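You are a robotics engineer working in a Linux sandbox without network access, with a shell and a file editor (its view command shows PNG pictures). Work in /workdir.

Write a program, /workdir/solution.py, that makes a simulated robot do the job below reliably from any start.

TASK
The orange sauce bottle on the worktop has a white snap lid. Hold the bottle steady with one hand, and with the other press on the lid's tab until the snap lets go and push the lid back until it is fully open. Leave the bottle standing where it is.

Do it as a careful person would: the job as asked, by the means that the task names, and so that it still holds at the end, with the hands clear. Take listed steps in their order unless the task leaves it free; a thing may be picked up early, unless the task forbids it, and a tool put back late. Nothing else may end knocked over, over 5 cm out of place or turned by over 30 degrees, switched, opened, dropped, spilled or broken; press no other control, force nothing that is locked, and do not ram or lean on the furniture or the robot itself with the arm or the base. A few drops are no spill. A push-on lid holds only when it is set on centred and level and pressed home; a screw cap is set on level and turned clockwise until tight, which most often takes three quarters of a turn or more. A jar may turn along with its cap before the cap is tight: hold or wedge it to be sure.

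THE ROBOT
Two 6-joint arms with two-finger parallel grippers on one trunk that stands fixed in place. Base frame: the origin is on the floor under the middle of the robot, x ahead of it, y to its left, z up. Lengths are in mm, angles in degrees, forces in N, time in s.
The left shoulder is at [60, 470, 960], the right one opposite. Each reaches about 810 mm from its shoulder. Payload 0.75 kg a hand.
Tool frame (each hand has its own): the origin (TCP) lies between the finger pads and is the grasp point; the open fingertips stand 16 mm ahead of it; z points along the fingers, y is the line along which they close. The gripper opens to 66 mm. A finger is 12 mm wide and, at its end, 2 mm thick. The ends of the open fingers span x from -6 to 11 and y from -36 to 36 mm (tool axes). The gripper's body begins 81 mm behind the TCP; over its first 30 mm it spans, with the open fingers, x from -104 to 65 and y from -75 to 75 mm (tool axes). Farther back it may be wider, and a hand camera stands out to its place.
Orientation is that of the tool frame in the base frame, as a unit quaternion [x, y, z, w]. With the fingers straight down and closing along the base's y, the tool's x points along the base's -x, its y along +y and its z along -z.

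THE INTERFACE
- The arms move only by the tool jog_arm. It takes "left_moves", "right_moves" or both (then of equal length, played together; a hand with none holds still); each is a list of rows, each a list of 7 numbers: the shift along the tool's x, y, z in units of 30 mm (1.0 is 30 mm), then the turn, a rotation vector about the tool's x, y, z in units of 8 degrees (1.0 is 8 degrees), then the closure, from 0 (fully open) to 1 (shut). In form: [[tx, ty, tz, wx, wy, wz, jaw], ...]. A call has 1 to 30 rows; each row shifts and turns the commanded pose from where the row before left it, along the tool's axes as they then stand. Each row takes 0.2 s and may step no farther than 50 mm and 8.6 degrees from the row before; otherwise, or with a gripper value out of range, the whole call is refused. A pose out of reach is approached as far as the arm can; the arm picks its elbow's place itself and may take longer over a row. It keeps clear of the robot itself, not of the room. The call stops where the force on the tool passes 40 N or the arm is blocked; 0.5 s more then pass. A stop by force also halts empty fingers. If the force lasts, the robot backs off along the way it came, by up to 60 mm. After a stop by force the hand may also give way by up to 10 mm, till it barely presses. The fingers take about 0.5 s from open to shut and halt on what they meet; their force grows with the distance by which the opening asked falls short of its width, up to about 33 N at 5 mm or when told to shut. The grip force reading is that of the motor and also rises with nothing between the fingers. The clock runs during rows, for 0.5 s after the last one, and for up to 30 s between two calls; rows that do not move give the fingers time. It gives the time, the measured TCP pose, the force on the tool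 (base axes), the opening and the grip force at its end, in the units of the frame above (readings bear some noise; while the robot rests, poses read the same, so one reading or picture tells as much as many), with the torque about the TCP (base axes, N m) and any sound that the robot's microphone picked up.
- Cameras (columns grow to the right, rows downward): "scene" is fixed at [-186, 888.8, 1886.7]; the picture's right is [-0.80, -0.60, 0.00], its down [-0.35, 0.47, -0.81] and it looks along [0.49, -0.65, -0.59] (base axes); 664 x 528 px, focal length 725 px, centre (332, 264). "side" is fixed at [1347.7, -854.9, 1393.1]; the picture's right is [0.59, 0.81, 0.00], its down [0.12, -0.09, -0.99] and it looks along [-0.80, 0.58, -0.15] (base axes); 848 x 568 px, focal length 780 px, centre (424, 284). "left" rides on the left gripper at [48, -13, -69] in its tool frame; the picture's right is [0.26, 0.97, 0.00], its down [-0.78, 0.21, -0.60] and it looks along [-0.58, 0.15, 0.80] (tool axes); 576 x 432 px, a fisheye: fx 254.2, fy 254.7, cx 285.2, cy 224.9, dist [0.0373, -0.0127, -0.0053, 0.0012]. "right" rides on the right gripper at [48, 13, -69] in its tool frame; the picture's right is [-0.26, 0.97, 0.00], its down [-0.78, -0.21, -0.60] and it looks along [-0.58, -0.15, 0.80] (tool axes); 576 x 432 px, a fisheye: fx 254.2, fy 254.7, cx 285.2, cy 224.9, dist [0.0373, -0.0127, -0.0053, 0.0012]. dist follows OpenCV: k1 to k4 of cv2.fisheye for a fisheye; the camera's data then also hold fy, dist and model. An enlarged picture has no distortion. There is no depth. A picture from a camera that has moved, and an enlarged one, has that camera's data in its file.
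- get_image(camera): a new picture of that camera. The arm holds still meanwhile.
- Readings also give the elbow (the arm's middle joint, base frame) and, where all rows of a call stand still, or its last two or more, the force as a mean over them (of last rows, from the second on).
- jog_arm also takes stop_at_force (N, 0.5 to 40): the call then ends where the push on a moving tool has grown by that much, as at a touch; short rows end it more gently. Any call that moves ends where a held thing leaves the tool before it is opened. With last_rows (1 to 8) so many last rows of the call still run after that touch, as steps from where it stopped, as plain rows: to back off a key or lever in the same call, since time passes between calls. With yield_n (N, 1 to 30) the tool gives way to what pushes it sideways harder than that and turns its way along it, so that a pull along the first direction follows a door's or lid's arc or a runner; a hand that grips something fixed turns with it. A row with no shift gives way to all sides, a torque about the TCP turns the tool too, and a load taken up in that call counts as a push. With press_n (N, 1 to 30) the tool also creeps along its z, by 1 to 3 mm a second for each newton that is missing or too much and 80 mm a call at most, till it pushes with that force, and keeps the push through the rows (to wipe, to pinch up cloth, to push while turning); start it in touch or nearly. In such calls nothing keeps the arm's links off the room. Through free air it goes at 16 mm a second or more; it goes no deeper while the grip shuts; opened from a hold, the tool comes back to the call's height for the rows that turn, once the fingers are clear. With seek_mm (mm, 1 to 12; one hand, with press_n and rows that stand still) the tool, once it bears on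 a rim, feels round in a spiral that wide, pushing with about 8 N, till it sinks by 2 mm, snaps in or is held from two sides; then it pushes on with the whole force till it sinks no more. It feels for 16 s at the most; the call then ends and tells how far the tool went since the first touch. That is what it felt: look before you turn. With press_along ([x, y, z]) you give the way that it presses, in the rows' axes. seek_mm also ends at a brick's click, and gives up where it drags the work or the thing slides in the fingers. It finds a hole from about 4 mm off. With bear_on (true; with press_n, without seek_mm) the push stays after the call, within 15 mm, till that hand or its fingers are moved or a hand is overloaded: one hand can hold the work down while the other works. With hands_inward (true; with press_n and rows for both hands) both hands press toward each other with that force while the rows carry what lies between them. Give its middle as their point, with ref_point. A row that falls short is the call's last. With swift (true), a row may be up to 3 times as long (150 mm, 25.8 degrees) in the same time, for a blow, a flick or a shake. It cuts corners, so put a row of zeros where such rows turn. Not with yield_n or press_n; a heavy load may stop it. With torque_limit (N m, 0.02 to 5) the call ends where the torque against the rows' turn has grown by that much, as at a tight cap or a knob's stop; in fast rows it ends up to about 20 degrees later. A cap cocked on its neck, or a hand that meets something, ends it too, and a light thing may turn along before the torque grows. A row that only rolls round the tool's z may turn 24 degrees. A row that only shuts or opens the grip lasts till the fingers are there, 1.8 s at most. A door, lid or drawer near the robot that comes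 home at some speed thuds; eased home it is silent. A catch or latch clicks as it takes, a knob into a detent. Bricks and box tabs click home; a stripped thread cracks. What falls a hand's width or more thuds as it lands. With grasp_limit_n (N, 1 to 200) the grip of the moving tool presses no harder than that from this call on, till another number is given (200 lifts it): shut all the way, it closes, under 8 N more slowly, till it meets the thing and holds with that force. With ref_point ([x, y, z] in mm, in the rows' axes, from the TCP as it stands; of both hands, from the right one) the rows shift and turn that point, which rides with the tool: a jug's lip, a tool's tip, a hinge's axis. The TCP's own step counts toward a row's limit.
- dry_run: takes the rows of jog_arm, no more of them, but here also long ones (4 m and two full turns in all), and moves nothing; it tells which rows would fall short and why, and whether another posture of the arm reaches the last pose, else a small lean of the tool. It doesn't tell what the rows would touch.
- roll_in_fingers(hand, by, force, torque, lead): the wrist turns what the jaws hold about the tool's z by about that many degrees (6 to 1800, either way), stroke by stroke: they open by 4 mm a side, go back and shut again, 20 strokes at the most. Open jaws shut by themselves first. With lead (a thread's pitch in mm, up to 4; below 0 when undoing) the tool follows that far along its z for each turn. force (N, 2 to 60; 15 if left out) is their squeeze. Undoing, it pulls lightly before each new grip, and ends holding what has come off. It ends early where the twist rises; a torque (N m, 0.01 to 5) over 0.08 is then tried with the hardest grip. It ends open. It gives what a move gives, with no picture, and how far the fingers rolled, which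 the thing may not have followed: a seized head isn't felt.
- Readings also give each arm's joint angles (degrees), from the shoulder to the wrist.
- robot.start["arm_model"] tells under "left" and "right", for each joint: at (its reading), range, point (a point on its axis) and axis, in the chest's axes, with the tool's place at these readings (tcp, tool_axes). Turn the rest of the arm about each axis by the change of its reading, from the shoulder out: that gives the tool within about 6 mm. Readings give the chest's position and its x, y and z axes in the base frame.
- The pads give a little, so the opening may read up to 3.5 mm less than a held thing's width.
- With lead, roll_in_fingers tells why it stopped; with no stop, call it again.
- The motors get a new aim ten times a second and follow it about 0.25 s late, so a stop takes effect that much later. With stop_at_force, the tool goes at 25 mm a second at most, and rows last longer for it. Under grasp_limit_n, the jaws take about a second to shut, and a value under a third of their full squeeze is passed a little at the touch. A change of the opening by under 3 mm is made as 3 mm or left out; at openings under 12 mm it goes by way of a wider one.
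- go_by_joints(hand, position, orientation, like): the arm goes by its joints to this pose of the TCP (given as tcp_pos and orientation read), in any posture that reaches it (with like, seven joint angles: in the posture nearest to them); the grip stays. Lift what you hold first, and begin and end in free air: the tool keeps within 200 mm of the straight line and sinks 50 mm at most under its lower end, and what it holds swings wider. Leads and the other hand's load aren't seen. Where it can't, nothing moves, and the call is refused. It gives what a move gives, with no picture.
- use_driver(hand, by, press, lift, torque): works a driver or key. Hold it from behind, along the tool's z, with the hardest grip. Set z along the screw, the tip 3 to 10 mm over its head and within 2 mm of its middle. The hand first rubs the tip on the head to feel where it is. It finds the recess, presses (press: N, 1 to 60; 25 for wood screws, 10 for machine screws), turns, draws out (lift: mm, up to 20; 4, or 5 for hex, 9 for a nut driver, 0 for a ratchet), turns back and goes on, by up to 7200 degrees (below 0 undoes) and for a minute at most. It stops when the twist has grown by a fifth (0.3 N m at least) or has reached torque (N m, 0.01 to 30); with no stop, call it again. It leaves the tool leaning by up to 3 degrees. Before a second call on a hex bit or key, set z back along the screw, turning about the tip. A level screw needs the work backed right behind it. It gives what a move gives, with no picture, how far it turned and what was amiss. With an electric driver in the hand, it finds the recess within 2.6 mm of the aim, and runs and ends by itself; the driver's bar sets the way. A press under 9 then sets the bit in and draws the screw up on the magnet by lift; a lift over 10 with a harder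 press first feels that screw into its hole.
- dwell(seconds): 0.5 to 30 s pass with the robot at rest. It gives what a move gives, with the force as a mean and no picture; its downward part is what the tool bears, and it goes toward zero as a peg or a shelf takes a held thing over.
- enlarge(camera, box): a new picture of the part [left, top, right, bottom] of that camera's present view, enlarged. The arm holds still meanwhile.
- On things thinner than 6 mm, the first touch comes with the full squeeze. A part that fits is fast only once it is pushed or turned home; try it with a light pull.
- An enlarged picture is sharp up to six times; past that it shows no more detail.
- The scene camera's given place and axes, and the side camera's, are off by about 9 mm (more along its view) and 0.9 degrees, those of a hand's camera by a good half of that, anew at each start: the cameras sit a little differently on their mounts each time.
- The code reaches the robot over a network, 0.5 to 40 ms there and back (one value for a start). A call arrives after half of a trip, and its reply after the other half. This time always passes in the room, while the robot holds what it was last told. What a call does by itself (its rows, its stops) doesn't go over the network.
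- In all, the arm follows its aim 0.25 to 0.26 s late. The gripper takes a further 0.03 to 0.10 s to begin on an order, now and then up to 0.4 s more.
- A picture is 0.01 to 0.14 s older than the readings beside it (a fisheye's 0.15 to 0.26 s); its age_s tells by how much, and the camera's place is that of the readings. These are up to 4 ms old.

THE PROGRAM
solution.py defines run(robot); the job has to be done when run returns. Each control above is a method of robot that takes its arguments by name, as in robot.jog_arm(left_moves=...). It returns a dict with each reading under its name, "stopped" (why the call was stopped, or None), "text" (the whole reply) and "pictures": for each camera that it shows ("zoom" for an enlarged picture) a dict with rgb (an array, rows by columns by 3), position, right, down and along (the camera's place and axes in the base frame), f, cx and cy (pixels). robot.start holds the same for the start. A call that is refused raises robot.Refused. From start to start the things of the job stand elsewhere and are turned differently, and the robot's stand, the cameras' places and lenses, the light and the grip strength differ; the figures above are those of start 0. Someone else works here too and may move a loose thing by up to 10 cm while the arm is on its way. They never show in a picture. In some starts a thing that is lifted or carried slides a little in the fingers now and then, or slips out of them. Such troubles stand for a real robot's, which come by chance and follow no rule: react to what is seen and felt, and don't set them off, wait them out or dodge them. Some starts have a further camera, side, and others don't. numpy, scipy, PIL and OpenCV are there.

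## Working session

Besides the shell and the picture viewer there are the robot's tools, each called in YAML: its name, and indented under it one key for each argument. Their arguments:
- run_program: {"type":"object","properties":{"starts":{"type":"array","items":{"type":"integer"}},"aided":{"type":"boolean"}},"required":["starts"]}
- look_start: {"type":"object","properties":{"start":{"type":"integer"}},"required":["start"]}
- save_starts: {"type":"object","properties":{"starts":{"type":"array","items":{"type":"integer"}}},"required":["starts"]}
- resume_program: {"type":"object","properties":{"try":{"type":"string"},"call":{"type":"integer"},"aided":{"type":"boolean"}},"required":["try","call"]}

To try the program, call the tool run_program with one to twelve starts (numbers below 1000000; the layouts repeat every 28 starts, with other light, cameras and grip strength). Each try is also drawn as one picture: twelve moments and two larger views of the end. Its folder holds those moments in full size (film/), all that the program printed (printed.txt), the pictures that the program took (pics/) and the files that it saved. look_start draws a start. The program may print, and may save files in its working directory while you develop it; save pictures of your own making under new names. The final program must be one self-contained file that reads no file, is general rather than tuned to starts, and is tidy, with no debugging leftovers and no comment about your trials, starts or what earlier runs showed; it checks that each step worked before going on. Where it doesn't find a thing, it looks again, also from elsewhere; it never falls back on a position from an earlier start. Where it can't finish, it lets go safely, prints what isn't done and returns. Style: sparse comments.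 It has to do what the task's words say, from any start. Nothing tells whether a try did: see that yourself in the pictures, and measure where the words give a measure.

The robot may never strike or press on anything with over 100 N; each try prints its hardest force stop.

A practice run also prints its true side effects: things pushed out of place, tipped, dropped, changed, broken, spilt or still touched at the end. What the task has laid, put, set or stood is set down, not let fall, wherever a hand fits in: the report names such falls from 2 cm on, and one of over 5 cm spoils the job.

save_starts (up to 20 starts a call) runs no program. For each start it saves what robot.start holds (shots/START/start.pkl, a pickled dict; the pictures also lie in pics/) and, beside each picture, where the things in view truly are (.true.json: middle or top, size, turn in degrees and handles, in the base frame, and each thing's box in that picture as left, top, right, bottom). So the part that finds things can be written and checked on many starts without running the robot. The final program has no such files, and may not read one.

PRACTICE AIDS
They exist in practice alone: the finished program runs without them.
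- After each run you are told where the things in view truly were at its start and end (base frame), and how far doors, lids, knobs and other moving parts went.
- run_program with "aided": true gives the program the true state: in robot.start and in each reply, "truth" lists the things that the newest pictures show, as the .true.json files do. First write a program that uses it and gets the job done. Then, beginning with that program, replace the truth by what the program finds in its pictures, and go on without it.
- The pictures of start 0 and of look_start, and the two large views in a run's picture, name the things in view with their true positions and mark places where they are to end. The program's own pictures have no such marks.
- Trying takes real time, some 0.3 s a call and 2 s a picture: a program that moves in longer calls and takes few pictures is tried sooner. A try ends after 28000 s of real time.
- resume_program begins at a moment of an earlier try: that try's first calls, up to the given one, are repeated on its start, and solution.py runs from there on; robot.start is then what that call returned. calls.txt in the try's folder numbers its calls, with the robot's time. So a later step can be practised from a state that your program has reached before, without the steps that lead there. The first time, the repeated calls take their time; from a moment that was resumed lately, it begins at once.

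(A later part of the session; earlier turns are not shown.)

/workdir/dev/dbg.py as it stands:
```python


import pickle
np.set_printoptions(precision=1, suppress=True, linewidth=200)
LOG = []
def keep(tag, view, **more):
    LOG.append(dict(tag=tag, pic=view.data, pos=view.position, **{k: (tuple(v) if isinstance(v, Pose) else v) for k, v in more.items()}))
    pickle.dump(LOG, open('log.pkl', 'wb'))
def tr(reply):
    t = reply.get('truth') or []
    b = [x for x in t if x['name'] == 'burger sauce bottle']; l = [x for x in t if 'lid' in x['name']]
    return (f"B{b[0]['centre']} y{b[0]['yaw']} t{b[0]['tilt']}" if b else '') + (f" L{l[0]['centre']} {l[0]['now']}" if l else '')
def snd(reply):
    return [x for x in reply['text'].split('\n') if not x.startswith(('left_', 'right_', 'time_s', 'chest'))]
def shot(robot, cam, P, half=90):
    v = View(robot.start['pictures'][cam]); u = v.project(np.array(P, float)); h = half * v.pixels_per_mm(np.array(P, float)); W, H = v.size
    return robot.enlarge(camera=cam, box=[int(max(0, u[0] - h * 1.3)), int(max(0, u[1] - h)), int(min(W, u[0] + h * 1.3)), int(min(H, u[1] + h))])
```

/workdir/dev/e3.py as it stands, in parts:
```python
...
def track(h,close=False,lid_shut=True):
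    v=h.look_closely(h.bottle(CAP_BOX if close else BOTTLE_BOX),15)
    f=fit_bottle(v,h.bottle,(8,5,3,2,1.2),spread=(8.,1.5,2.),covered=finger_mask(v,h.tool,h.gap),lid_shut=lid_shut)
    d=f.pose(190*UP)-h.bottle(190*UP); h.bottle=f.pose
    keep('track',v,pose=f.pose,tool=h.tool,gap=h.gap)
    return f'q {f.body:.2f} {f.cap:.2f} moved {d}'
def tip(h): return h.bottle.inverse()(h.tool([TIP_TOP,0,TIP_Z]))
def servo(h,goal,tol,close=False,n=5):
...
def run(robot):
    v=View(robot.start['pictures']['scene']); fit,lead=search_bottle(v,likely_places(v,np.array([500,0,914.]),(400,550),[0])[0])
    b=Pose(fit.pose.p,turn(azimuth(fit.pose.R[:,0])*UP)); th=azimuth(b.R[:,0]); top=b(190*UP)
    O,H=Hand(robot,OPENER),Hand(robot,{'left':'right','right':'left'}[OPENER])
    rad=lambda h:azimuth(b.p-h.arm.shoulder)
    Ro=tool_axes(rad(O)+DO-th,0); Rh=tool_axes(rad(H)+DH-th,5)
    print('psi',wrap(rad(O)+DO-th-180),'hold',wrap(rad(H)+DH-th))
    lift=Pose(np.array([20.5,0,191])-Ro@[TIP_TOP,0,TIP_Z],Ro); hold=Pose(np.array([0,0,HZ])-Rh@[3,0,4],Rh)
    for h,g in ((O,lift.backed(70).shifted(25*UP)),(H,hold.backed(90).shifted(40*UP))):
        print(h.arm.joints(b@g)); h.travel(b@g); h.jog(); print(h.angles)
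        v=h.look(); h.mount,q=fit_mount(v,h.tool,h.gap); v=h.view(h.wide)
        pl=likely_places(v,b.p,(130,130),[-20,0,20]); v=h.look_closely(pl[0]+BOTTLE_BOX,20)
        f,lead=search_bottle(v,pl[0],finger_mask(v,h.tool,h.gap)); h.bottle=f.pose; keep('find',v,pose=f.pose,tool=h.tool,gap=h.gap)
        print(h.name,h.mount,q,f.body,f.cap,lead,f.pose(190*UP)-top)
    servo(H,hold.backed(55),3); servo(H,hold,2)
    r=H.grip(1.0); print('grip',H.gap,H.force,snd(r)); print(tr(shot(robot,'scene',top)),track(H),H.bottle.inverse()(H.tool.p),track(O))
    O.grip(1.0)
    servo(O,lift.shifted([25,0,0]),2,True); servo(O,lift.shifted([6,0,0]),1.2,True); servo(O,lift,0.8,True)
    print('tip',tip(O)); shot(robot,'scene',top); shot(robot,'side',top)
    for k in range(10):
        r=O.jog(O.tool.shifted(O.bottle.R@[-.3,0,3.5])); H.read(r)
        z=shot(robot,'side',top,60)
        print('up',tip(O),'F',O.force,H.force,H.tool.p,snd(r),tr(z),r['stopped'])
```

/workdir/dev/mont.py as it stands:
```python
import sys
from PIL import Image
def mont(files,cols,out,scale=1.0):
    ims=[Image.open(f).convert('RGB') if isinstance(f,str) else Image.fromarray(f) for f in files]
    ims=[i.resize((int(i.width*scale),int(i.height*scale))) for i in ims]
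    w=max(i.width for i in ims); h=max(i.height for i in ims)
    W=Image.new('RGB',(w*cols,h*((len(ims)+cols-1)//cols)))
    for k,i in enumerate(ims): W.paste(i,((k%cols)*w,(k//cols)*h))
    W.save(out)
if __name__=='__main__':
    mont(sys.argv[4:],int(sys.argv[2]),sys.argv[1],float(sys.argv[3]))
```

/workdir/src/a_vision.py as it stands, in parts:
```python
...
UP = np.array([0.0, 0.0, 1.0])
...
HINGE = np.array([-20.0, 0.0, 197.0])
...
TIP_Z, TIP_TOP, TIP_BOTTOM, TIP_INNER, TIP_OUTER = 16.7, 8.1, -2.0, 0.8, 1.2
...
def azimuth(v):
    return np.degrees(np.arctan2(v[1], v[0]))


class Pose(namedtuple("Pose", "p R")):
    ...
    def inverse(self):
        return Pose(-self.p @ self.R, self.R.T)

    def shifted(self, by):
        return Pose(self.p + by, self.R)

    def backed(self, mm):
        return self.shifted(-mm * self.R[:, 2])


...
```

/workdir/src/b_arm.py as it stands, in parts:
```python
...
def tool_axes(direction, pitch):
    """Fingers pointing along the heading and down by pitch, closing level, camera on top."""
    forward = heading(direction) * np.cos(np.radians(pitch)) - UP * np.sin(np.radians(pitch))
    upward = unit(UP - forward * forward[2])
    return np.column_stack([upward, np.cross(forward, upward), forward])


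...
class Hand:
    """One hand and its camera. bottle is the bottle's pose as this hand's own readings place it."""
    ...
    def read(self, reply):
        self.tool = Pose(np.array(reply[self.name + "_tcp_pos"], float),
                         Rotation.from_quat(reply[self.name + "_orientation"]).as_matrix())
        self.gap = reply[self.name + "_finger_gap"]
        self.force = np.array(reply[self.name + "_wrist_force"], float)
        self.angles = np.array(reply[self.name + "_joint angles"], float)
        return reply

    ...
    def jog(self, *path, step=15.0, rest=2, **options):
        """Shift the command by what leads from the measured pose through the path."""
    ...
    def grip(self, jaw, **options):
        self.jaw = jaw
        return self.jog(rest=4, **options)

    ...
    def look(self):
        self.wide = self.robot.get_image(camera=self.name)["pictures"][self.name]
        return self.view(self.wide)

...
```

```bash
cd /workdir && head -40 runs/008_start20/printed.txt | cut -c1-260; ls runs/008_start20/pics | tr '\n' ' '; cat runs/008_start20/calls.txt | tr '\n' ';'
```

```text
psi 41.38091223707511 hold -0.4174717578834475
[  36.     6.5    0.   110.   -57.6  -42.9 -131. ]
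[ 35.7   6.7   0.  109.9 121.9  43.3  48.8]
left [-4.7  2.   3.2] 0.8552631578947368 0.972972972972973 0.8409090909090909 0.7131167577596149 [ 1.6 13.1  6.7]
[  32.4   -3.4    0.   118.6  -64.6  -39.  -124.9]
[ 32.3  -3.2   0.  118.7 115.4  38.8  54.8]
right [-2.5  0.5 -1.7] 0.5657894736842105 0.8421052631578947 0.9204545454545454 0.6126092157270646 [ 10.  -10.4   6. ]
 servo right err [ 1.3 -1.2  4.9] [ 0.1 -1.3  0.1] q 0.81 0.99 moved [-3.1  0.2 -6.5] F [-1.3 -3.1  3.6] None
 servo right err [-0.1  0.4 -3.6] [ 0.2  0.3 -0. ] q 0.80 0.99 moved [-0.2  0.2 -0. ] F [6.1 3.  3.9] None
 servo right err [-0.2  2.2 -2.9] [ 0.3 -0.1  0.1] q 0.80 0.98 moved [ 0.3 -0.  -0.1] F [ 8.4  9.8 -0.8] None
 servo right err [-0.6  2.1 -3.6] [0.1 0.2 0.2] q 0.78 0.98 moved [-0.   0.   0.3] F [ 3.3  3.6 -7.3] None
 servo right err [-0.8  0.  -3.7] [ 0.2  0.5 -0.1] q 0.80 0.99 moved [ 0.2 -0.2  0.3] F [ 3.8 -0.9 -8.9] None
 servo right err [-0.9 -1.4 -2.6] [ 0.2 -0.3 -0. ] q 0.73 0.98 moved [-3.3  2.1 -0.3] F [1.7 1.3 7. ] None
 servo right err [ 0.   2.8 -5.4] [0.2 0.6 0.4] q 0.68 0.97 moved [-0.3  0.   0.4] F [ 0.   2.  -2.4] None
 servo right err [-0.2  0.6 -0.4] [ 0.1 -0.  -0.1] q 0.71 0.95 moved [ 0.3 -0.   0.1] F [11.9  9.7 -4.3] None
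grip 54.7 [10.7  8.2 -1.2] ["right joints allow a turn about the tool's z of: [140.0, -210.0]"]
B[435.0, -23.0, 1012.0] y154.0 t0 L[435.0, -23.0, 1114.0] -0.0 q 0.62 0.93 moved [-0.2 -0.3 -0.2] [ -4.5   0.2 160. ] q 0.88 0.88 moved [-0.1 -0.2  0.2]
 servo left err [ 1.8  1.1 -0.7] [0.  0.1 0.3] q 0.15 0.90 moved [-0.2 -1.4  0.9] F [-11.8   6.2   0. ] None
 servo left err [ 1.1 -0.5  0.7] [0.  0.1 0.1] q 0.15 0.95 moved [ 0.1 -0.2  0. ] F [-12.    7.4   0.1] None
 servo left err [ 0.  -2.2  0.8] [0.1 0.2 0. ] q 0.00 0.91 moved [-0.8 -0.2  0.1] F [-10.4   8.7  -0.5] None
 servo left err [ 0.7 -1.3 -2.4] [0.4 0.  0.1] q 0.05 0.87 moved [ 0.2 -0.5 -0.3] F [ 2.7 -3.  -1.1] None
 servo left err [ 0.5 -1.4 -0.4] [-0.  0. -0.] q 0.00 0.88 moved [-0.3 -0.2  0.3] F [ 1.3  1.  -8.1] None
 servo left err [ 0.1 -0.9  1.3] [-0.1  0.  -0.1] q 0.00 0.91 moved [-0.  -0.  -0.2] F [ 6.7 -5.3 -7.2] None
 servo left err [ 0.3 -0.8  1.8] [-0.1  0.1 -0.1] q 0.00 0.89 moved [-0.1 -0.1 -0.2] F [10.6 -7.1 -4.6] None
 servo left err [ 0.3 -0.2  4.1] [-0.3 -0.  -0. ] q 0.00 0.98 moved [-0.6 -0.2  0.3] F [-4.4  2.1 -2.9] None
 servo left err [ 1.5 -1.3  4.8] [-0.4  0.2  0.3] q 0.00 1.00 moved [-0.1 -0.3 -0.1] F [-5.4  6.   2.3] None
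 servo left err [ 0.5 -1.6 -0.5] [ 0.3 -0.   0.2] q 0.00 0.94 moved [ 0. -0. -0.] F [-7.1  8.   0.2] None
 servo left err [ 0.7 -2.  -1.2] [ 0.3 -0.3  0.3] q 0.00 0.92 moved [-0.1  0.   0.1] F [-8.4  5.1 -0.8] None
 servo left err [ 0.6 -1.7  1.4] [-0.5  0.   0.1] q 0.00 0.97 moved [-0.1 -0.2 -0.1] F [ 2.9 -2.6  0.8] None
tip [ 21.2  -1.6 192.5]
up [ 19.8   0.3 189.4] F [-2.7  1.7 -2.8] [ 1.6  1.3 -1. ] [ 438.5  -46.8 1071.5] ["left joints allow a turn about the tool's z of: [230.0, -120.0]"] B[434.0, -24.0, 1012.0] y154.0 t1 L[433.0, -25.0, 1115.0] -0.0 None
up [ 19.8   0.  190.9] F [-3.1  3.9 -6.1] [ 0.7  1.3 -0.2] [ 438.4  -46.8 1071.5] ["left joints allow a turn about the tool's z of: [230.0, -120.0]"] B[434.0, -24.0, 1012.0] y154.0 t1 L[433.0, -25.0, 1115.0] -0.0 None
up [ 19.8  -0.5 191.3] F [-2.   2.9 -5.4] [ 1.1  1.  -1.4] [ 438.4  -46.8 1071.5] ["left joints allow a turn about the tool's z of: [230.0, -120.0]"] B[434.0, -24.0, 1012.0] y154.0 t1 L[433.0, -25.0, 1115.0] -0.0 None
up [ 19.3  -0.3 191.3] F [ 1.3  0.  -6.8] [ 0.6  0.2 -0.7] [ 438.4  -46.8 1071.5] ["left joints allow a turn about the tool's z of: [230.0, -110.0]"] B[434.0, -24.0, 1012.0] y154.0 t1 L[433.0, -25.0, 1115.0] -0.0 None
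up [ 19.3  -1.  193.3] F [ 0.6  1.1 -8.2] [ 0.6 -0.1 -0.2] [ 438.4  -46.9 1071.5] ["left joints allow a turn about the tool's z of: [230.0, -110.0]"] B[434.0, -24.0, 1012.0] y154.0 t1 L[433.0, -25.0, 1115.0] -0.0 None
up [ 19.   -1.8 194. ] F [-0.2  2.4 -9.3] [ 2.2  1.6 -0.1] [ 438.4  -46.9 1071.6] ["left joints allow a turn about the tool's z of: [230.0, -110.0]"] B[434.0, -24.0, 1012.0] y154.0 t1 L[433.0, -26.0, 1115.0] 0.3 None
up [ 18.7  -2.2 194.9] F [ -0.6   2.7 -11.6] [1.5 0.7 0. ] [ 438.7  -47.1 1071.7] ["left joints allow a turn about the tool's z of: [230.0, -110.0]"] B[434.0, -24.0, 1012.0] y154.0 t1 L[433.0, -26.0, 1115.0] 0.4 None
up [ 17.9  -2.6 196. ] F [  0.8   0.2 -11.2] [1.9 0.8 0.1] [ 438.8  -47.2 1072. ] ["left joints allow a turn about the tool's z of: [230.0, -110.0]"] B[435.0, -23.0, 1012.0] y154.0 t2 L[433.0, -27.0, 1115.0] 0.6 None
up [ 17.   -2.7 196.4] F [  1.4   0.3 -11.4] [ 1.5  3.4 -0.6] [ 438.7  -47.2 1072.8] ["left joints allow a turn about the tool's z of: [230.0, -110.0]"] B[435.0, -23.0, 1013.0] y154.0 t4 L[432.0, -28.0, 1115.0] 0.7 None
up [ 16.2  -2.6 197.3] F [  0.9   1.9 -13.5] [1.6 2.6 0.9] [ 438.8  -47.3 1073.2] ["left joints allow a turn about the tool's z of: [230.0, -110.0]"] B[435.0, -22.0, 1013.0] y154.0 t4 L[432.0, -29.0, 1116.0] 0.8 None
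000_left.json 000_left.png 000_right.json 000_right.png 000_scene.json 000_scene.png 000_side.json 000_side.png 003_left.json 003_left.png 004_zoom.json 004_zoom.png 008_right.json 008_right.png 009_zoom.json 009_zoom.png 012_zoom.json 012_zoom.png 015_zoom.json 015_zoom.png 021_zoom.json 021_zoom.png 023_zoom.json 023_zoom.png 026_zoom.json 026_zoom.png 032_zoom.json 032_zoom.png 037_zoom.json 037_zoom.png 042_zoom.json 042_zoom.png 044_zoom.json 044_zoom.png 045_zoom.json 045_zoom.png 046_zoom.json 046_zoom.png 050_zoom.json 050_zoom.png 052_zoom.json 052_zoom.png 057_zoom.json 057_zoom.png 063_zoom.json 063_zoom.png 068_zoom.json 068_zoom.png 072_zoom.json 072_zoom.png 074_zoom.json 074_zoom.png 080_zoom.json 080_zoom.png 086_zoom.json 086_zoom.png 091_zoom.json 091_zoom.png 097_zoom.json 097_zoom.png 101_zoom.json 101_zoom.png 102_zoom.json 102_zoom.png 103_zoom.json 103_zoom.png 105_zoom.json 105_zoom.png 107_zoom.json 107_zoom.png 109_zoom.json 109_zoom.png 111_zoom.json 111_zoom.png 114_zoom.json 114_zoom.png 116_zoom.json 116_zoom.png 118_zoom.json 118_zoom.png 120_zoom.json 120_zoom.png 123_zoom.json 123_zoom.png 125_zoom.json 125_zoom.png 1 4.0 s go_by_joints;2 4.9 s jog_arm;3 4.9 s get_image;4 5.3 s enlarge;5 9.3 s go_by_joints;6 10.2 s jog_arm;7 10.2 s get_image;8 10.6 s enlarge;9 13.2 s jog_arm;10 13.2 s enlarge;11 14.4 s jog_arm;12 15.5 s jog_arm;13 15.6 s enlarge;14 16.8 s jog_arm;15 17.9 s jog_arm;16 19.1 s jog_arm;17 20.2 s jog_arm;18 20.2 s enlarge;19 21.4 s jog_arm;20 21.5 s enlarge;21 22.7 s jog_arm;22 22.7 s enlarge;23 24.5 s jog_arm;24 25.9 s jog_arm;25 27.0 s jog_arm;26 28.1 s jog_arm;27 28.1 s enlarge;28 29.4 s jog_arm;29 30.5 s jog_arm;30 31.6 s jog_arm;31 32.8 s jog_arm;32 32.8 s enlarge;33 34.0 s jog_arm;34 35.2 s jog_arm;35 36.3 s jog_arm;36 36.3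 s enlarge;37 37.9 s jog_arm;38 38.0 s enlarge;39 38.0 s enlarge;40 38.1 s enlarge;41 39.9 s jog_arm;42 41.7 s jog_arm;43 41.7 s enlarge;44 42.9 s jog_arm;45 43.0 s enlarge;46 44.4 s jog_arm;47 45.5 s jog_arm;48 46.7 s jog_arm;49 46.7 s enlarge;50 47.9 s jog_arm;51 49.1 s jog_arm;52 50.2 s jog_arm;53 51.3 s jog_arm;54 51.4 s enlarge;55 52.6 s jog_arm;56 53.7 s jog_arm;57 54.8 s jog_arm;58 56.0 s jog_arm;59 56.0 s enlarge;60 57.2 s jog_arm;61 58.3 s jog_arm;62 58.4 s enlarge;63 59.6 s jog_arm;64 59.6 s enlarge;65 60.8 s jog_arm;66 62.0 s jog_arm;67 63.1 s jog_arm;68 64.2 s jog_arm;69 64.2 s enlarge;70 65.5 s jog_arm;71 66.6 s jog_arm;72 67.8 s jog_arm;73 68.9 s jog_arm;74 68.9 s enlarge;75 70.2 s jog_arm;76 71.3 s jog_arm;77 72.4 s jog_arm;78 73.6 s jog_arm;79 73.6 s enlarge;80 74.9 s jog_arm;81 76.0 s jog_arm;82 77.1 s jog_arm;83 78.2 s jog_arm;84 78.3 s enlarge;85 79.5 s jog_arm;86 80.6 s jog_arm;87 80.7 s enlarge;88 80.8 s enlarge;89 80.9 s enlarge;90 82.0 s jog_arm;91 82.1 s enlarge;92 83.2 s jog_arm;93 83.2 s enlarge;94 84.4 s jog_arm;95 84.4 s enlarge;96 85.6 s jog_arm;97 85.6 s enlarge;98 86.8 s jog_arm;99 86.8 s enlarge;100 88.0 s jog_arm;101 88.0 s enlarge;102 89.1 s jog_arm;103 89.2 s enlarge;104 90.3 s jog_arm;105 90.4 s enlarge;106 92.0 s jog_arm;107 92.0 s enlarge;108 93.2 s jog_arm;109 93.2 s enlarge;
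```

View /workdir/runs/008_start20/film.png

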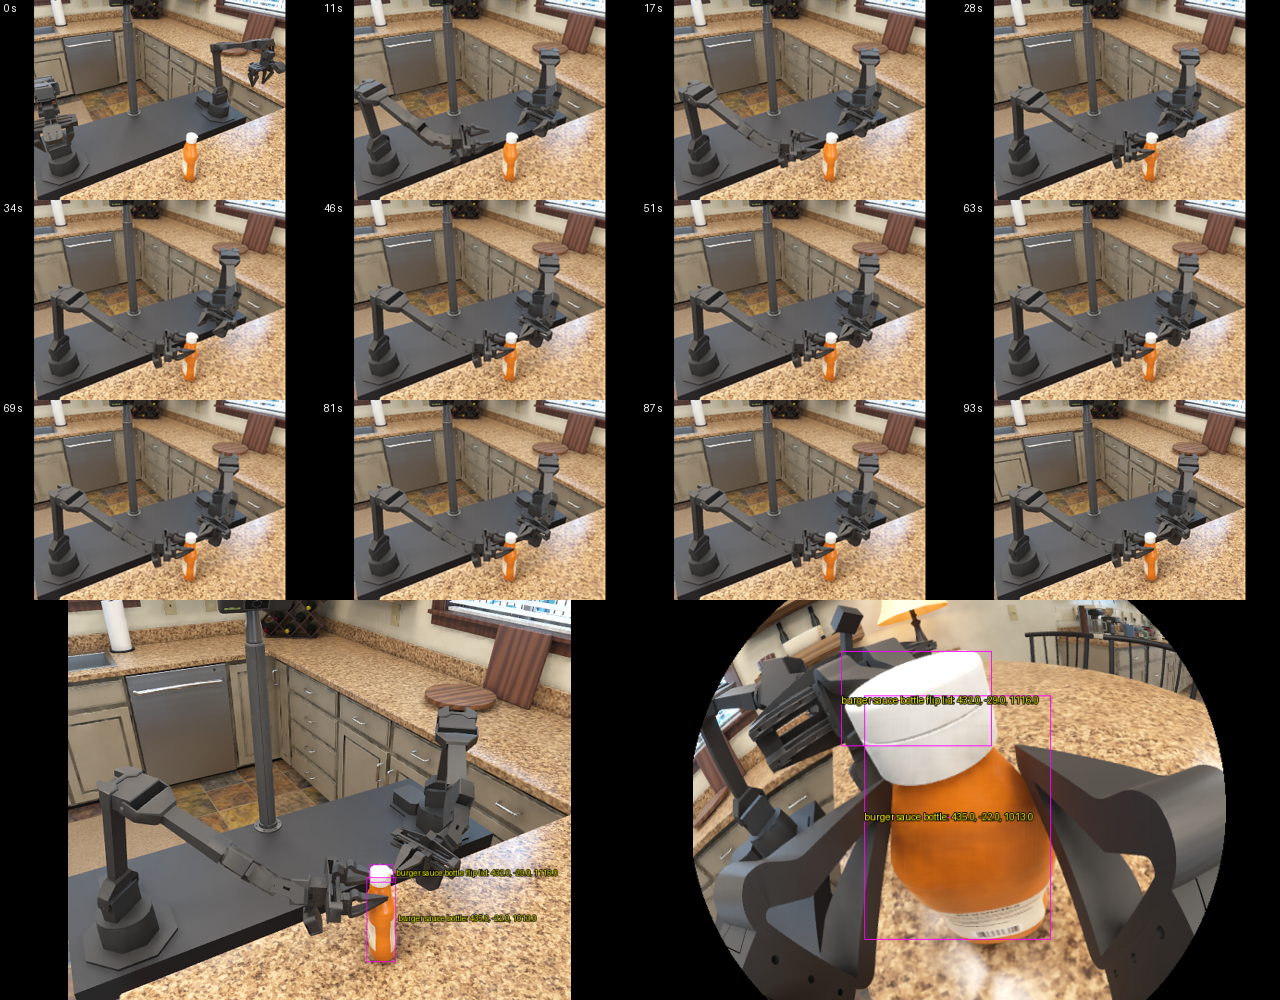

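```bash
cd /workdir && P=runs/008_start20/pics; python3 dev/mont.py /tmp/m.png 3 0.6 $P/101_zoom.png $P/102_zoom.png $P/103_zoom.png $P/105_zoom.png $P/114_zoom.png $P/125_zoom.png; python3 -c "
from PIL import Image; print(Image.open('/tmp/m.png').size, Image.open('$P/125_zoom.png').size)"
```

```text
(1524, 690) (848, 568)
```

View /tmp/m.png

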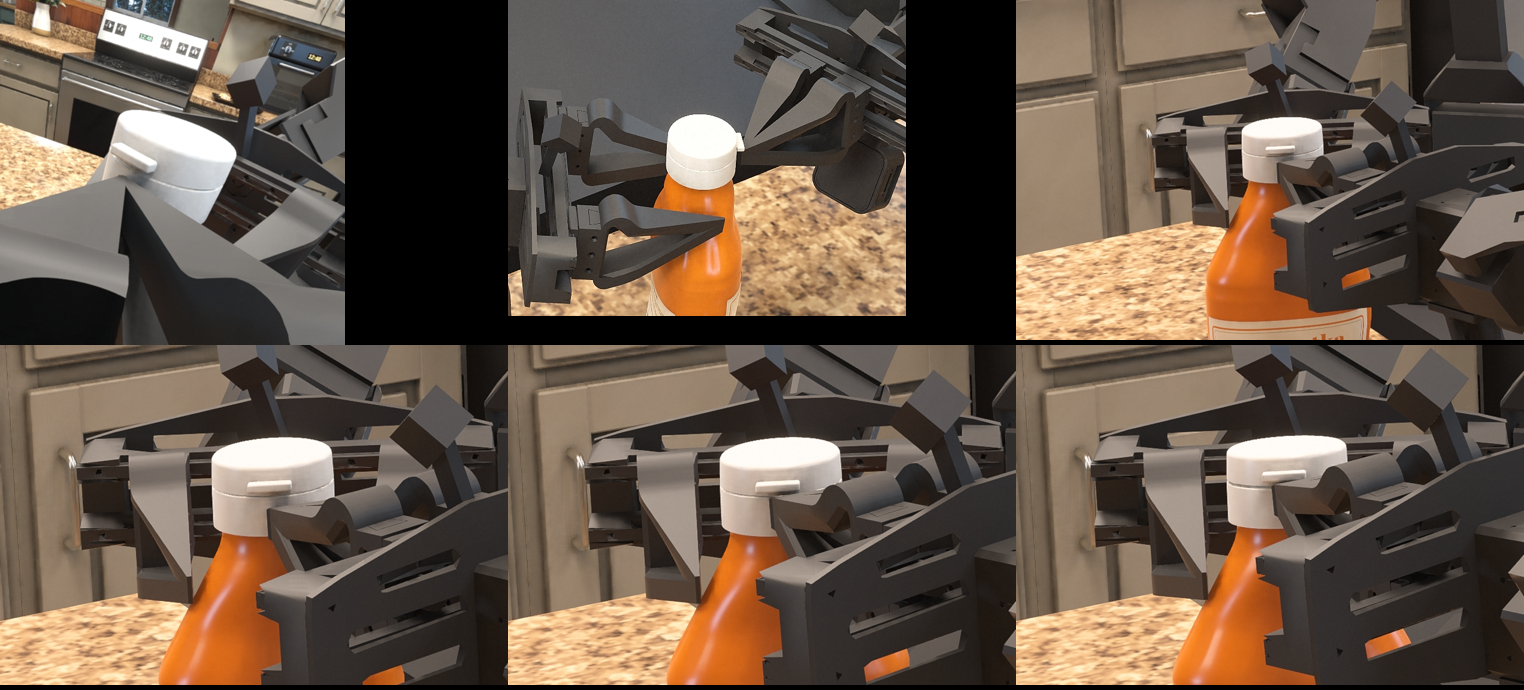

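```bash
cd /workdir && python3 - <<'EOF'
s=open('dev/e3.py').read()
s=s[:s.index("    servo(H,hold.backed(55),3)")]+'''    servo(H,hold.backed(55),6,n=1); servo(H,hold,3)
    r=H.grip(1.0); print('grip',H.gap,H.force); print(tr(shot(robot,'scene',top)),track(H),H.bottle.inverse()(H.tool.p))
    r=H.jog(rest=8,press_n=18,press_along=(-UP@H.tool.R).tolist(),bear_on=True); print('bear',H.gap,H.force,H.tool.p,snd(r),tr(r),track(H),H.bottle.inverse()(H.tool.p),track(O))
    O.grip(1.0)
    lift=lift.shifted(-2*UP)
    servo(O,lift.shifted([25,0,0]),4,True); servo(O,lift.shifted([6,0,0]),2,True); servo(O,lift,2,True)
    print('tip',tip(O)); shot(robot,'scene',top)
    for k in range(16):
        r=O.jog(O.tool.shifted(O.bottle.R@[0,0,4.5])); H.read(r)
        print('up',tip(O),'F',O.force,H.force,H.tool.p,snd(r)[1:],tr(r),r['stopped'])
        if k%3==2 or tip(O)[2]>203: print(tr(shot(robot,'scene',top,60)))
        if tip(O)[2]>210: break
    shot(robot,'side',top); O.look(); H.look()
'''
open('dev/e5.py','w').write(s)
EOF
(cat src/a_vision.py src/b_arm.py dev/dbg.py dev/e5.py; echo "OPENER,DO,DH,HZ='left',-18,18,163") > solution.py
```

```text
(no output)
```

run_program:
  starts: [20]
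  aided: true

```text
start 20: the program ran to its end; ended at 45 s after 52 calls; force stops 0; side effects: ketchup is still touched; picture: runs/009_start20/film.png
truly, at the start (base frame, mm): burger sauce bottle middle [435.0, -23.0, 1012.0], turned 154.0 degrees; burger sauce bottle flip lid middle [435.0, -23.0, 1114.0], turned to -0.0 degrees (shut 0.0, open 150.0)
truly, at the end (base frame, mm): burger sauce bottle middle [435.0, -22.0, 1012.0], turned 151.0 degrees; burger sauce bottle flip lid middle [434.0, -25.0, 1121.0], turned to 20.6 degrees (shut 0.0, open 150.0)
truly, parts that move: burger sauce bottle flip lid turns from 0 (shut) to 150 (open) degrees: -0 at the start, -0 to 20.6 on the way, 20.6 at the end; casserole drawer slides from 0 (shut) to 456 (open) mm: 0 at the start, 0 to 0 on the way, 0 at the end
77192982456 [  9.9 -10.5   6. ]
 servo right err [ 1.6 -1.7  4. ] [ 0.2 -1.  -0.3] q 0.79 0.99 moved [-3.4  0.3 -6.8] F [-1.5 -2.6  4.4] None
 servo right err [-3.4 -4.1 -3.4] [ 0.  -0.1  2. ] q 0.72 0.99 moved [-2.5  3.   0.7] F [-11.4 -10.6  -1. ] None
 servo right err [ 2.5 -0.8 -1.1] [-0.1  0.   0.2] q 0.72 0.97 moved [-1.2  0.  -0.6] F [2.3 1.1 0.8] None
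grip 55.0 [ 3.6  0.6 -1. ]
B[435.0, -22.0, 1012.0] y151.0 t0 L[436.0, -22.0, 1114.0] -0.0 q 0.58 0.96 moved [ 0.3 -0.  -0.1] [ -1.7   0.3 159.6]
bear 55.0 [ 2.8  2.8 18.8] [ 441.2  -41.9 1068.4] ["right joints allow a turn about the tool's z of: [150.0, -190.0]"] B[435.0, -22.0, 1012.0] y151.0 t0 L[435.0, -22.0, 1114.0] -0.0 q 0.60 1.00 moved [ 0.7  0.1 -1.3] [ -2.2   0.3 159.5] q 0.84 0.91 moved [ 0.8  0.8 -0. ]
 servo left err [ 0.2  1.5 -2.4] [0.  0.3 0.4] q 0.20 0.94 moved [ 0.5 -1.1  1. ] F [-12.5   6.6   1. ] None
 servo left err [ 1.7 -1.7  1.2] [ 0.1  0.7 -0.3] q 0.00 0.97 moved [-0.6  0.1 -0.3] F [-11.    9.3  -0.5] None
 servo left err [ 0.3 -1.3 -2.2] [ 0.3 -0.1 -0.1] q 0.10 0.99 moved [ 0.2 -0.1  0.7] F [ 3.2 -3.8 -1.4] None
 servo left err [ 0.9 -1.6 -0.1] [0.2 0.2 0.2] q 0.05 0.97 moved [ 0.  -0.  -0.4] F [ 6.8 -3.5 -7.1] None
 servo left err [ 0.4 -0.3  2. ] [-0.6  0.3  0.1] q 0.00 0.92 moved [-0.5  0.2 -0.5] F [10.3 -5.2 -5. ] None
 servo left err [ 0.4 -0.1  0.8] [-0.   0.2  0.1] q 0.00 0.92 moved [0.1 0.  0.2] F [ 9.7 -6.3 -5.9] None
tip [ 20.9  -0.1 189.9]
up [ 20.5   1.5 188.7] F [ 4.1 -1.2 -8.1] [ 1.7  2.4 24.5] [ 441.3  -42.3 1067.9] [] B[435.0, -22.0, 1012.0] y151.0 t0 L[435.0, -22.0, 1114.0] -0.0 None
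up [ 20.1   1.4 192.6] F [ 2.9  0.2 -9.2] [ 1.6  1.5 24.5] [ 441.3  -42.3 1067.9] [] B[435.0, -22.0, 1012.0] y151.0 t0 L[435.0, -22.0, 1114.0] -0.0 None
up [ 19.9   1.1 194.9] F [ 2.3  0.9 -9.6] [ 0.8  0.4 24.7] [ 441.3  -42.3 1067.9] [] B[435.0, -22.0, 1012.0] y151.0 t0 L[435.0, -22.0, 1114.0] 0.2 None
B[435.0, -22.0, 1012.0] y151.0 t0 L[435.0, -22.0, 1114.0] 0.2
up [ 19.6   0.8 195.1] F [  0.2   0.7 -12.4] [ 0.2  1.2 23.6] [ 441.3  -42.4 1067.9] [] B[435.0, -22.0, 1012.0] y151.0 t0 L[435.0, -22.0, 1115.0] 0.5 None
up [ 19.4   0.3 195.4] F [ -0.9   1.2 -14. ] [-0.3  0.6 24.1] [ 441.3  -42.4 1067.9] [] B[435.0, -22.0, 1012.0] y151.0 t0 L[435.0, -22.0, 1115.0] 1.0 None
up [ 19.4   1.6 210.3] F [ 2.3 -0.4 -7.5] [ 1.4  0.9 22.9] [ 441.2  -42.4 1067.9] [] B[435.0, -22.0, 1012.0] y151.0 t0 L[434.0, -25.0, 1121.0] 20.6 None
B[435.0, -22.0, 1012.0] y151.0 t0 L[434.0, -25.0, 1121.0] 20.6
```

```bash
cd /workdir; cut -c1-300 runs/009_start20/printed.txt | sed -n 8,30p
```

```text
 servo right err [ 1.6 -1.7  4. ] [ 0.2 -1.  -0.3] q 0.79 0.99 moved [-3.4  0.3 -6.8] F [-1.5 -2.6  4.4] None
 servo right err [-3.4 -4.1 -3.4] [ 0.  -0.1  2. ] q 0.72 0.99 moved [-2.5  3.   0.7] F [-11.4 -10.6  -1. ] None
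 servo right err [ 2.5 -0.8 -1.1] [-0.1  0.   0.2] q 0.72 0.97 moved [-1.2  0.  -0.6] F [2.3 1.1 0.8] None
grip 55.0 [ 3.6  0.6 -1. ]
B[435.0, -22.0, 1012.0] y151.0 t0 L[436.0, -22.0, 1114.0] -0.0 q 0.58 0.96 moved [ 0.3 -0.  -0.1] [ -1.7   0.3 159.6]
bear 55.0 [ 2.8  2.8 18.8] [ 441.2  -41.9 1068.4] ["right joints allow a turn about the tool's z of: [150.0, -190.0]"] B[435.0, -22.0, 1012.0] y151.0 t0 L[435.0, -22.0, 1114.0] -0.0 q 0.60 1.00 moved [ 0.7  0.1 -1.3] [ -2.2   0.3 159.5] q 0.84 0.91 moved [ 0.8  0.8 -0. ]
 servo left err [ 0.2  1.5 -2.4] [0.  0.3 0.4] q 0.20 0.94 moved [ 0.5 -1.1  1. ] F [-12.5   6.6   1. ] None
 servo left err [ 1.7 -1.7  1.2] [ 0.1  0.7 -0.3] q 0.00 0.97 moved [-0.6  0.1 -0.3] F [-11.    9.3  -0.5] None
 servo left err [ 0.3 -1.3 -2.2] [ 0.3 -0.1 -0.1] q 0.10 0.99 moved [ 0.2 -0.1  0.7] F [ 3.2 -3.8 -1.4] None
 servo left err [ 0.9 -1.6 -0.1] [0.2 0.2 0.2] q 0.05 0.97 moved [ 0.  -0.  -0.4] F [ 6.8 -3.5 -7.1] None
 servo left err [ 0.4 -0.3  2. ] [-0.6  0.3  0.1] q 0.00 0.92 moved [-0.5  0.2 -0.5] F [10.3 -5.2 -5. ] None
 servo left err [ 0.4 -0.1  0.8] [-0.   0.2  0.1] q 0.00 0.92 moved [0.1 0.  0.2] F [ 9.7 -6.3 -5.9] None
tip [ 20.9  -0.1 189.9]
up [ 20.5   1.5 188.7] F [ 4.1 -1.2 -8.1] [ 1.7  2.4 24.5] [ 441.3  -42.3 1067.9] [] B[435.0, -22.0, 1012.0] y151.0 t0 L[435.0, -22.0, 1114.0] -0.0 None
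up [ 20.1   1.4 192.6] F [ 2.9  0.2 -9.2] [ 1.6  1.5 24.5] [ 441.3  -42.3 1067.9] [] B[435.0, -22.0, 1012.0] y151.0 t0 L[435.0, -22.0, 1114.0] -0.0 None
up [ 19.9   1.1 194.9] F [ 2.3  0.9 -9.6] [ 0.8  0.4 24.7] [ 441.3  -42.3 1067.9] [] B[435.0, -22.0, 1012.0] y151.0 t0 L[435.0, -22.0, 1114.0] 0.2 None
B[435.0, -22.0, 1012.0] y151.0 t0 L[435.0, -22.0, 1114.0] 0.2
up [ 19.6   0.8 195.1] F [  0.2   0.7 -12.4] [ 0.2  1.2 23.6] [ 441.3  -42.4 1067.9] [] B[435.0, -22.0, 1012.0] y151.0 t0 L[435.0, -22.0, 1115.0] 0.5 None
up [ 19.4   0.3 195.4] F [ -0.9   1.2 -14. ] [-0.3  0.6 24.1] [ 441.3  -42.4 1067.9] [] B[435.0, -22.0, 1012.0] y151.0 t0 L[435.0, -22.0, 1115.0] 1.0 None
up [ 19.4   1.6 210.3] F [ 2.3 -0.4 -7.5] [ 1.4  0.9 22.9] [ 441.2  -42.4 1067.9] [] B[435.0, -22.0, 1012.0] y151.0 t0 L[434.0, -25.0, 1121.0] 20.6 None
B[435.0, -22.0, 1012.0] y151.0 t0 L[434.0, -25.0, 1121.0] 20.6
```

```bash
cd /workdir && cat > dev/e6.py <<'EOF'

def restore(robot, start, run):
    now=robot.start; robot.start=pickle.load(open(f'/workdir/shots/{start}/start.pkl','rb'))
    log=pickle.load(open(f'/workdir/runs/{run}/log.pkl','rb'))
    hands={}
    for name in ('left','right'):
        h=hands[name]=Hand(robot,name); h.jaw=1.0; h.wide=robot.start['pictures'][name]
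    r=robot.dwell(seconds=0.5)
    for h in hands.values():
        h.read(r)
        e=[e for e in log if np.linalg.norm(e['tool'][1][:,2]-h.tool.R[:,2])<0.3][-1]
        h.bottle=Pose(*e['pose']); h.mount=(e['pos']-e['pic']['position'])@e['tool'][1]
    return hands
def tip(h): return h.bottle.inverse()(h.tool([TIP_TOP,0,TIP_Z]))
def run(robot):
    hands=restore(robot,20,'009_start20'); O,H=hands['left'],hands['right']
    top=np.array([435,-22,1120.]); R0=(O.bottle.inverse()@O.tool).R; az=azimuth(R0[:,2])
    print(tip(O),az)
    def goal(th,r=32):
        R=tool_axes(az,np.interp(th,[30,120],[0,20])); a=np.radians(th)
        u,n=np.array([np.cos(a),0,np.sin(a)]),np.array([-np.sin(a),0,np.cos(a)])
        return O.bottle@Pose(HINGE+r*u-7*n-R@[3,0,TIP_Z-3],R)
    for th,r in ((35,39),(50,36),(65,34)):
        rep=O.jog(goal(th,r)); print(th,tip(O),O.force,tr(rep),snd(rep)[1:])
    shot(robot,'scene',top,60); O.look()
    rep=O.jog(O.tool.backed(25),rest=8); print('back',tip(O),tr(rep)); shot(robot,'scene',top,60); shot(robot,'side',top,60); O.look(); H.look()
    for th in (65,80,95,110,125,140,150,160,170):
        rep=O.jog(goal(th)); print(th,tip(O),O.force,tr(rep),snd(rep)[1:])
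    shot(robot,'scene',top,60); shot(robot,'side',top,60); O.look(); H.look()
    rep=O.jog(O.tool.shifted(25*UP),O.tool.shifted(25*UP).backed(70),rest=8); print('back',tip(O),tr(rep))
    rep=robot.dwell(seconds=5); print(tr(rep))
    shot(robot,'scene',top,60); shot(robot,'side',top,60); O.look(); H.look()
EOF
cat src/a_vision.py src/b_arm.py dev/dbg.py dev/e6.py > solution.py; tail -3 runs/009_start20/calls.txt
```

```text
50 45.4 s enlarge
51 45.4 s get_image
52 45.5 s get_image
```

resume_program:
  try: "009_start20"
  call: 52
  aided: true

```text
start 20: the program ran to its end; ended at 73 s after 30 calls; force stops 0; side effects: ketchup is still touched; picture: runs/010_start20/film.png
truly, at the start (base frame, mm): burger sauce bottle middle [435.0, -23.0, 1012.0], turned 154.0 degrees; burger sauce bottle flip lid middle [435.0, -23.0, 1114.0], turned to -0.0 degrees (shut 0.0, open 150.0)
truly, at the end (base frame, mm): burger sauce bottle middle [435.0, -22.0, 1012.0], turned 151.0 degrees; burger sauce bottle flip lid middle [416.0, -57.0, 1118.0], turned to 150.0 degrees (shut 0.0, open 150.0)
truly, parts that move: burger sauce bottle flip lid turns from 0 (shut) to 150 (open) degrees: -0 at the start, -0 to 150 on the way, 150 at the end; casserole drawer slides from 0 (shut) to 456 (open) mm: 0 at the start, 0 to 0 on the way, 0 at the end
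[ 19.4   1.8 211.4] -138.72325354586516
35 [ 14.5  -0.7 223.2] [-0.7  2.4 -7.5] B[435.0, -22.0, 1012.0] y151.0 t0 L[433.0, -27.0, 1125.0] 33.4 []
50 [  5.2  -2.1 224. ] [ 2.1  0.2 -5.5] B[435.0, -22.0, 1012.0] y151.0 t0 L[431.0, -30.0, 1128.0] 47.2 []
65 [ -2.3  -2.8 227.8] [ 1.3  0.8 -6.7] B[435.0, -22.0, 1012.0] y151.0 t0 L[429.0, -34.0, 1130.0] 60.3 []
back [ 15.1  10.9 234. ] B[435.0, -22.0, 1012.0] y151.0 t0 L[429.0, -34.0, 1130.0] 60.9
65 [ -0.6   8.9 244.3] [-12.3  11.4  -3.1] B[435.0, -22.0, 1012.0] y151.0 t0 L[429.0, -34.0, 1130.0] 60.8 []
80 [-10.2  -2.7 231.9] [-10.7  11.7  -3. ] B[435.0, -22.0, 1012.0] y151.0 t0 L[426.0, -38.0, 1131.0] 73.0 []
95 [-19.   -2.9 233.3] [-10.9  11.8  -3.5] B[435.0, -22.0, 1012.0] y151.0 t0 L[424.0, -42.0, 1131.0] 85.8 []
110 [-26.9  -4.  233.9] [-13.1  11.   -4.8] B[435.0, -22.0, 1012.0] y151.0 t0 L[422.0, -45.0, 1130.0] 96.9 []
125 [-36.1  -2.9 231.4] [-10.9  10.7  -4.3] B[435.0, -22.0, 1012.0] y151.0 t0 L[420.0, -50.0, 1128.0] 112.7 []
140 [-44.7  -2.1 230.5] [ 1.7 -0.3  7.3] B[435.0, -22.0, 1012.0] y151.0 t0 L[418.0, -54.0, 1124.0] 128.2 []
150 [-48.4  -3.  224.4] [2.2 2.  4.4] B[435.0, -22.0, 1012.0] y151.0 t0 L[417.0, -56.0, 1120.0] 141.3 []
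160 [-49.1  -3.5 219.7] [ 3.3 -0.6  7.6] B[435.0, -22.0, 1012.0] y151.0 t0 L[416.0, -57.0, 1117.0] 150.0 []
170 [-48.9  -4.8 219.8] [2.3 3.7 8.1] B[435.0, -23.0, 1012.0] y151.0 t0 L[416.0, -57.0, 1117.0] 150.0 []
back [ -8.4  33.3 239.7] B[435.0, -22.0, 1012.0] y151.0 t0 L[416.0, -57.0, 1117.0] 150.0
B[435.0, -22.0, 1012.0] y151.0 t0 L[416.0, -57.0, 1118.0] 150.0
```

```bash
cd /workdir; ls runs | tail -2
```

```text
009_start20
010_start20
```

```bash
cd /workdir && P=runs/010_start20/pics; ls $P | grep png | tr '\n' ' '; F=$(ls $P/*.png | grep -v '/000_' | sed -n '3,14p'); python3 dev/mont.py /tmp/m.png 4 0.6 $F
```

```text
061_right.png 067_zoom.png 068_left.png 070_zoom.png 071_zoom.png 072_left.png 073_right.png 085_zoom.png 086_zoom.png 087_left.png 088_right.png 093_zoom.png 094_zoom.png 095_left.png 096_right.png 
```

View /tmp/m.png

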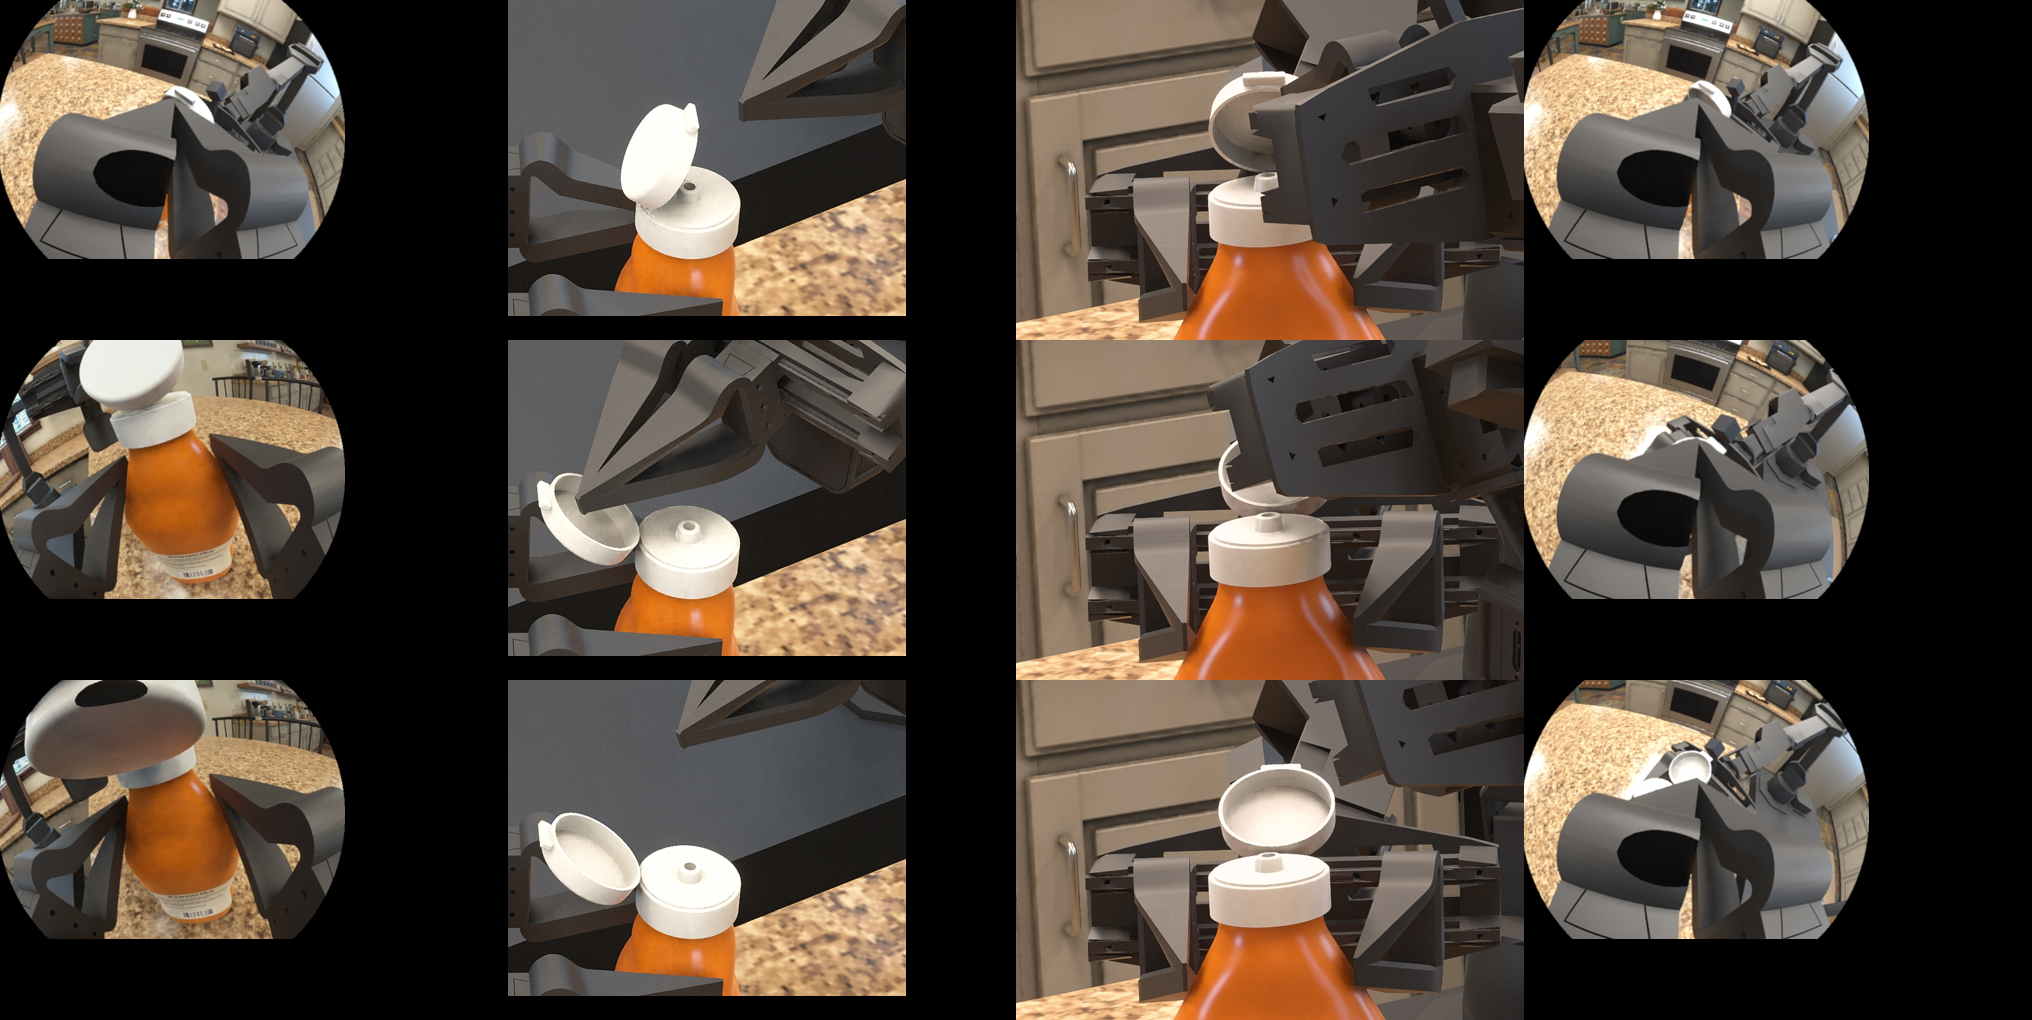

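```bash
cd /workdir && cat dev/viz.py | head -40; cat runs/010_start20/pics/094_zoom.json; python3 - <<'EOF'
import json
print(json.load(open('/workdir/shots/20/pics/000_scene.true.json')))
EOF
nproc
```

```text
import sys; sys.path[:0]=['src','dev']
from a_vision import *
from mont import mont
def overlay(view,pose,lid_shut=True,text='',crop=None):
    im=view.data['rgb'].copy(); eye=pose.inverse()(view.position); sc=view.pixels_per_mm(pose(160*UP))
    for (P,N),layer,th in ((body_edges(eye),view.orange,.22),(cap_edges(eye,lid_shut),view.bright,.1)):
        u,d=view.outward(pose(P),N@pose.R.T); o,h=find_steps(layer,u,d,max(2,1.5*sc)); dk=sample(view.dark,u+d*(o[:,None]+4))
        for q,oo,hh,k in zip(u,o,h,dk):
            col=(255,0,255) if hh<th else (0,0,255) if abs(oo)>max(.8*sc,1) else (0,255,0)
            cv2.circle(im,tuple(np.round((q-.5)*16).astype(int)),20,col,-1,cv2.LINE_AA,4)
    cv2.putText(im,text,(5,20),0,.6,(255,255,255),2)
    return im
{"position": [774.4, 779.9, 1356.8], "right": [-0.7906, 0.6124, 0.0], "down": [0.1026, 0.1325, -0.9859], "along": [-0.6037, -0.7794, -0.1676], "f": 4302.9, "cx": 1529.7, "cy": -171.0, "age_s": 0.058}{'time_s': 0.0, 'things': [{'name': 'burger sauce bottle', 'centre': [435.0, -23.0, 1012.0], 'size': [82.0, 52.0, 195.0], 'yaw': 154.0, 'tilt': 0, 'foot_top_z': [914.0, 1109.0], 'box': [391, 365, 432, 478]}, {'name': 'burger sauce bottle flip lid', 'centre': [435.0, -23.0, 1114.0], 'handles': [[445.0, -3.0, 1111.0]], 'moves': 'turns', 'axis': [0.9, -0.44, 0.0], 'pivot': [426.0, -41.0, 1111.0], 'now': -0.0, 'shut_open': [0.0, 150.0], 'box': [402, 350, 434, 373]}]}
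2
```

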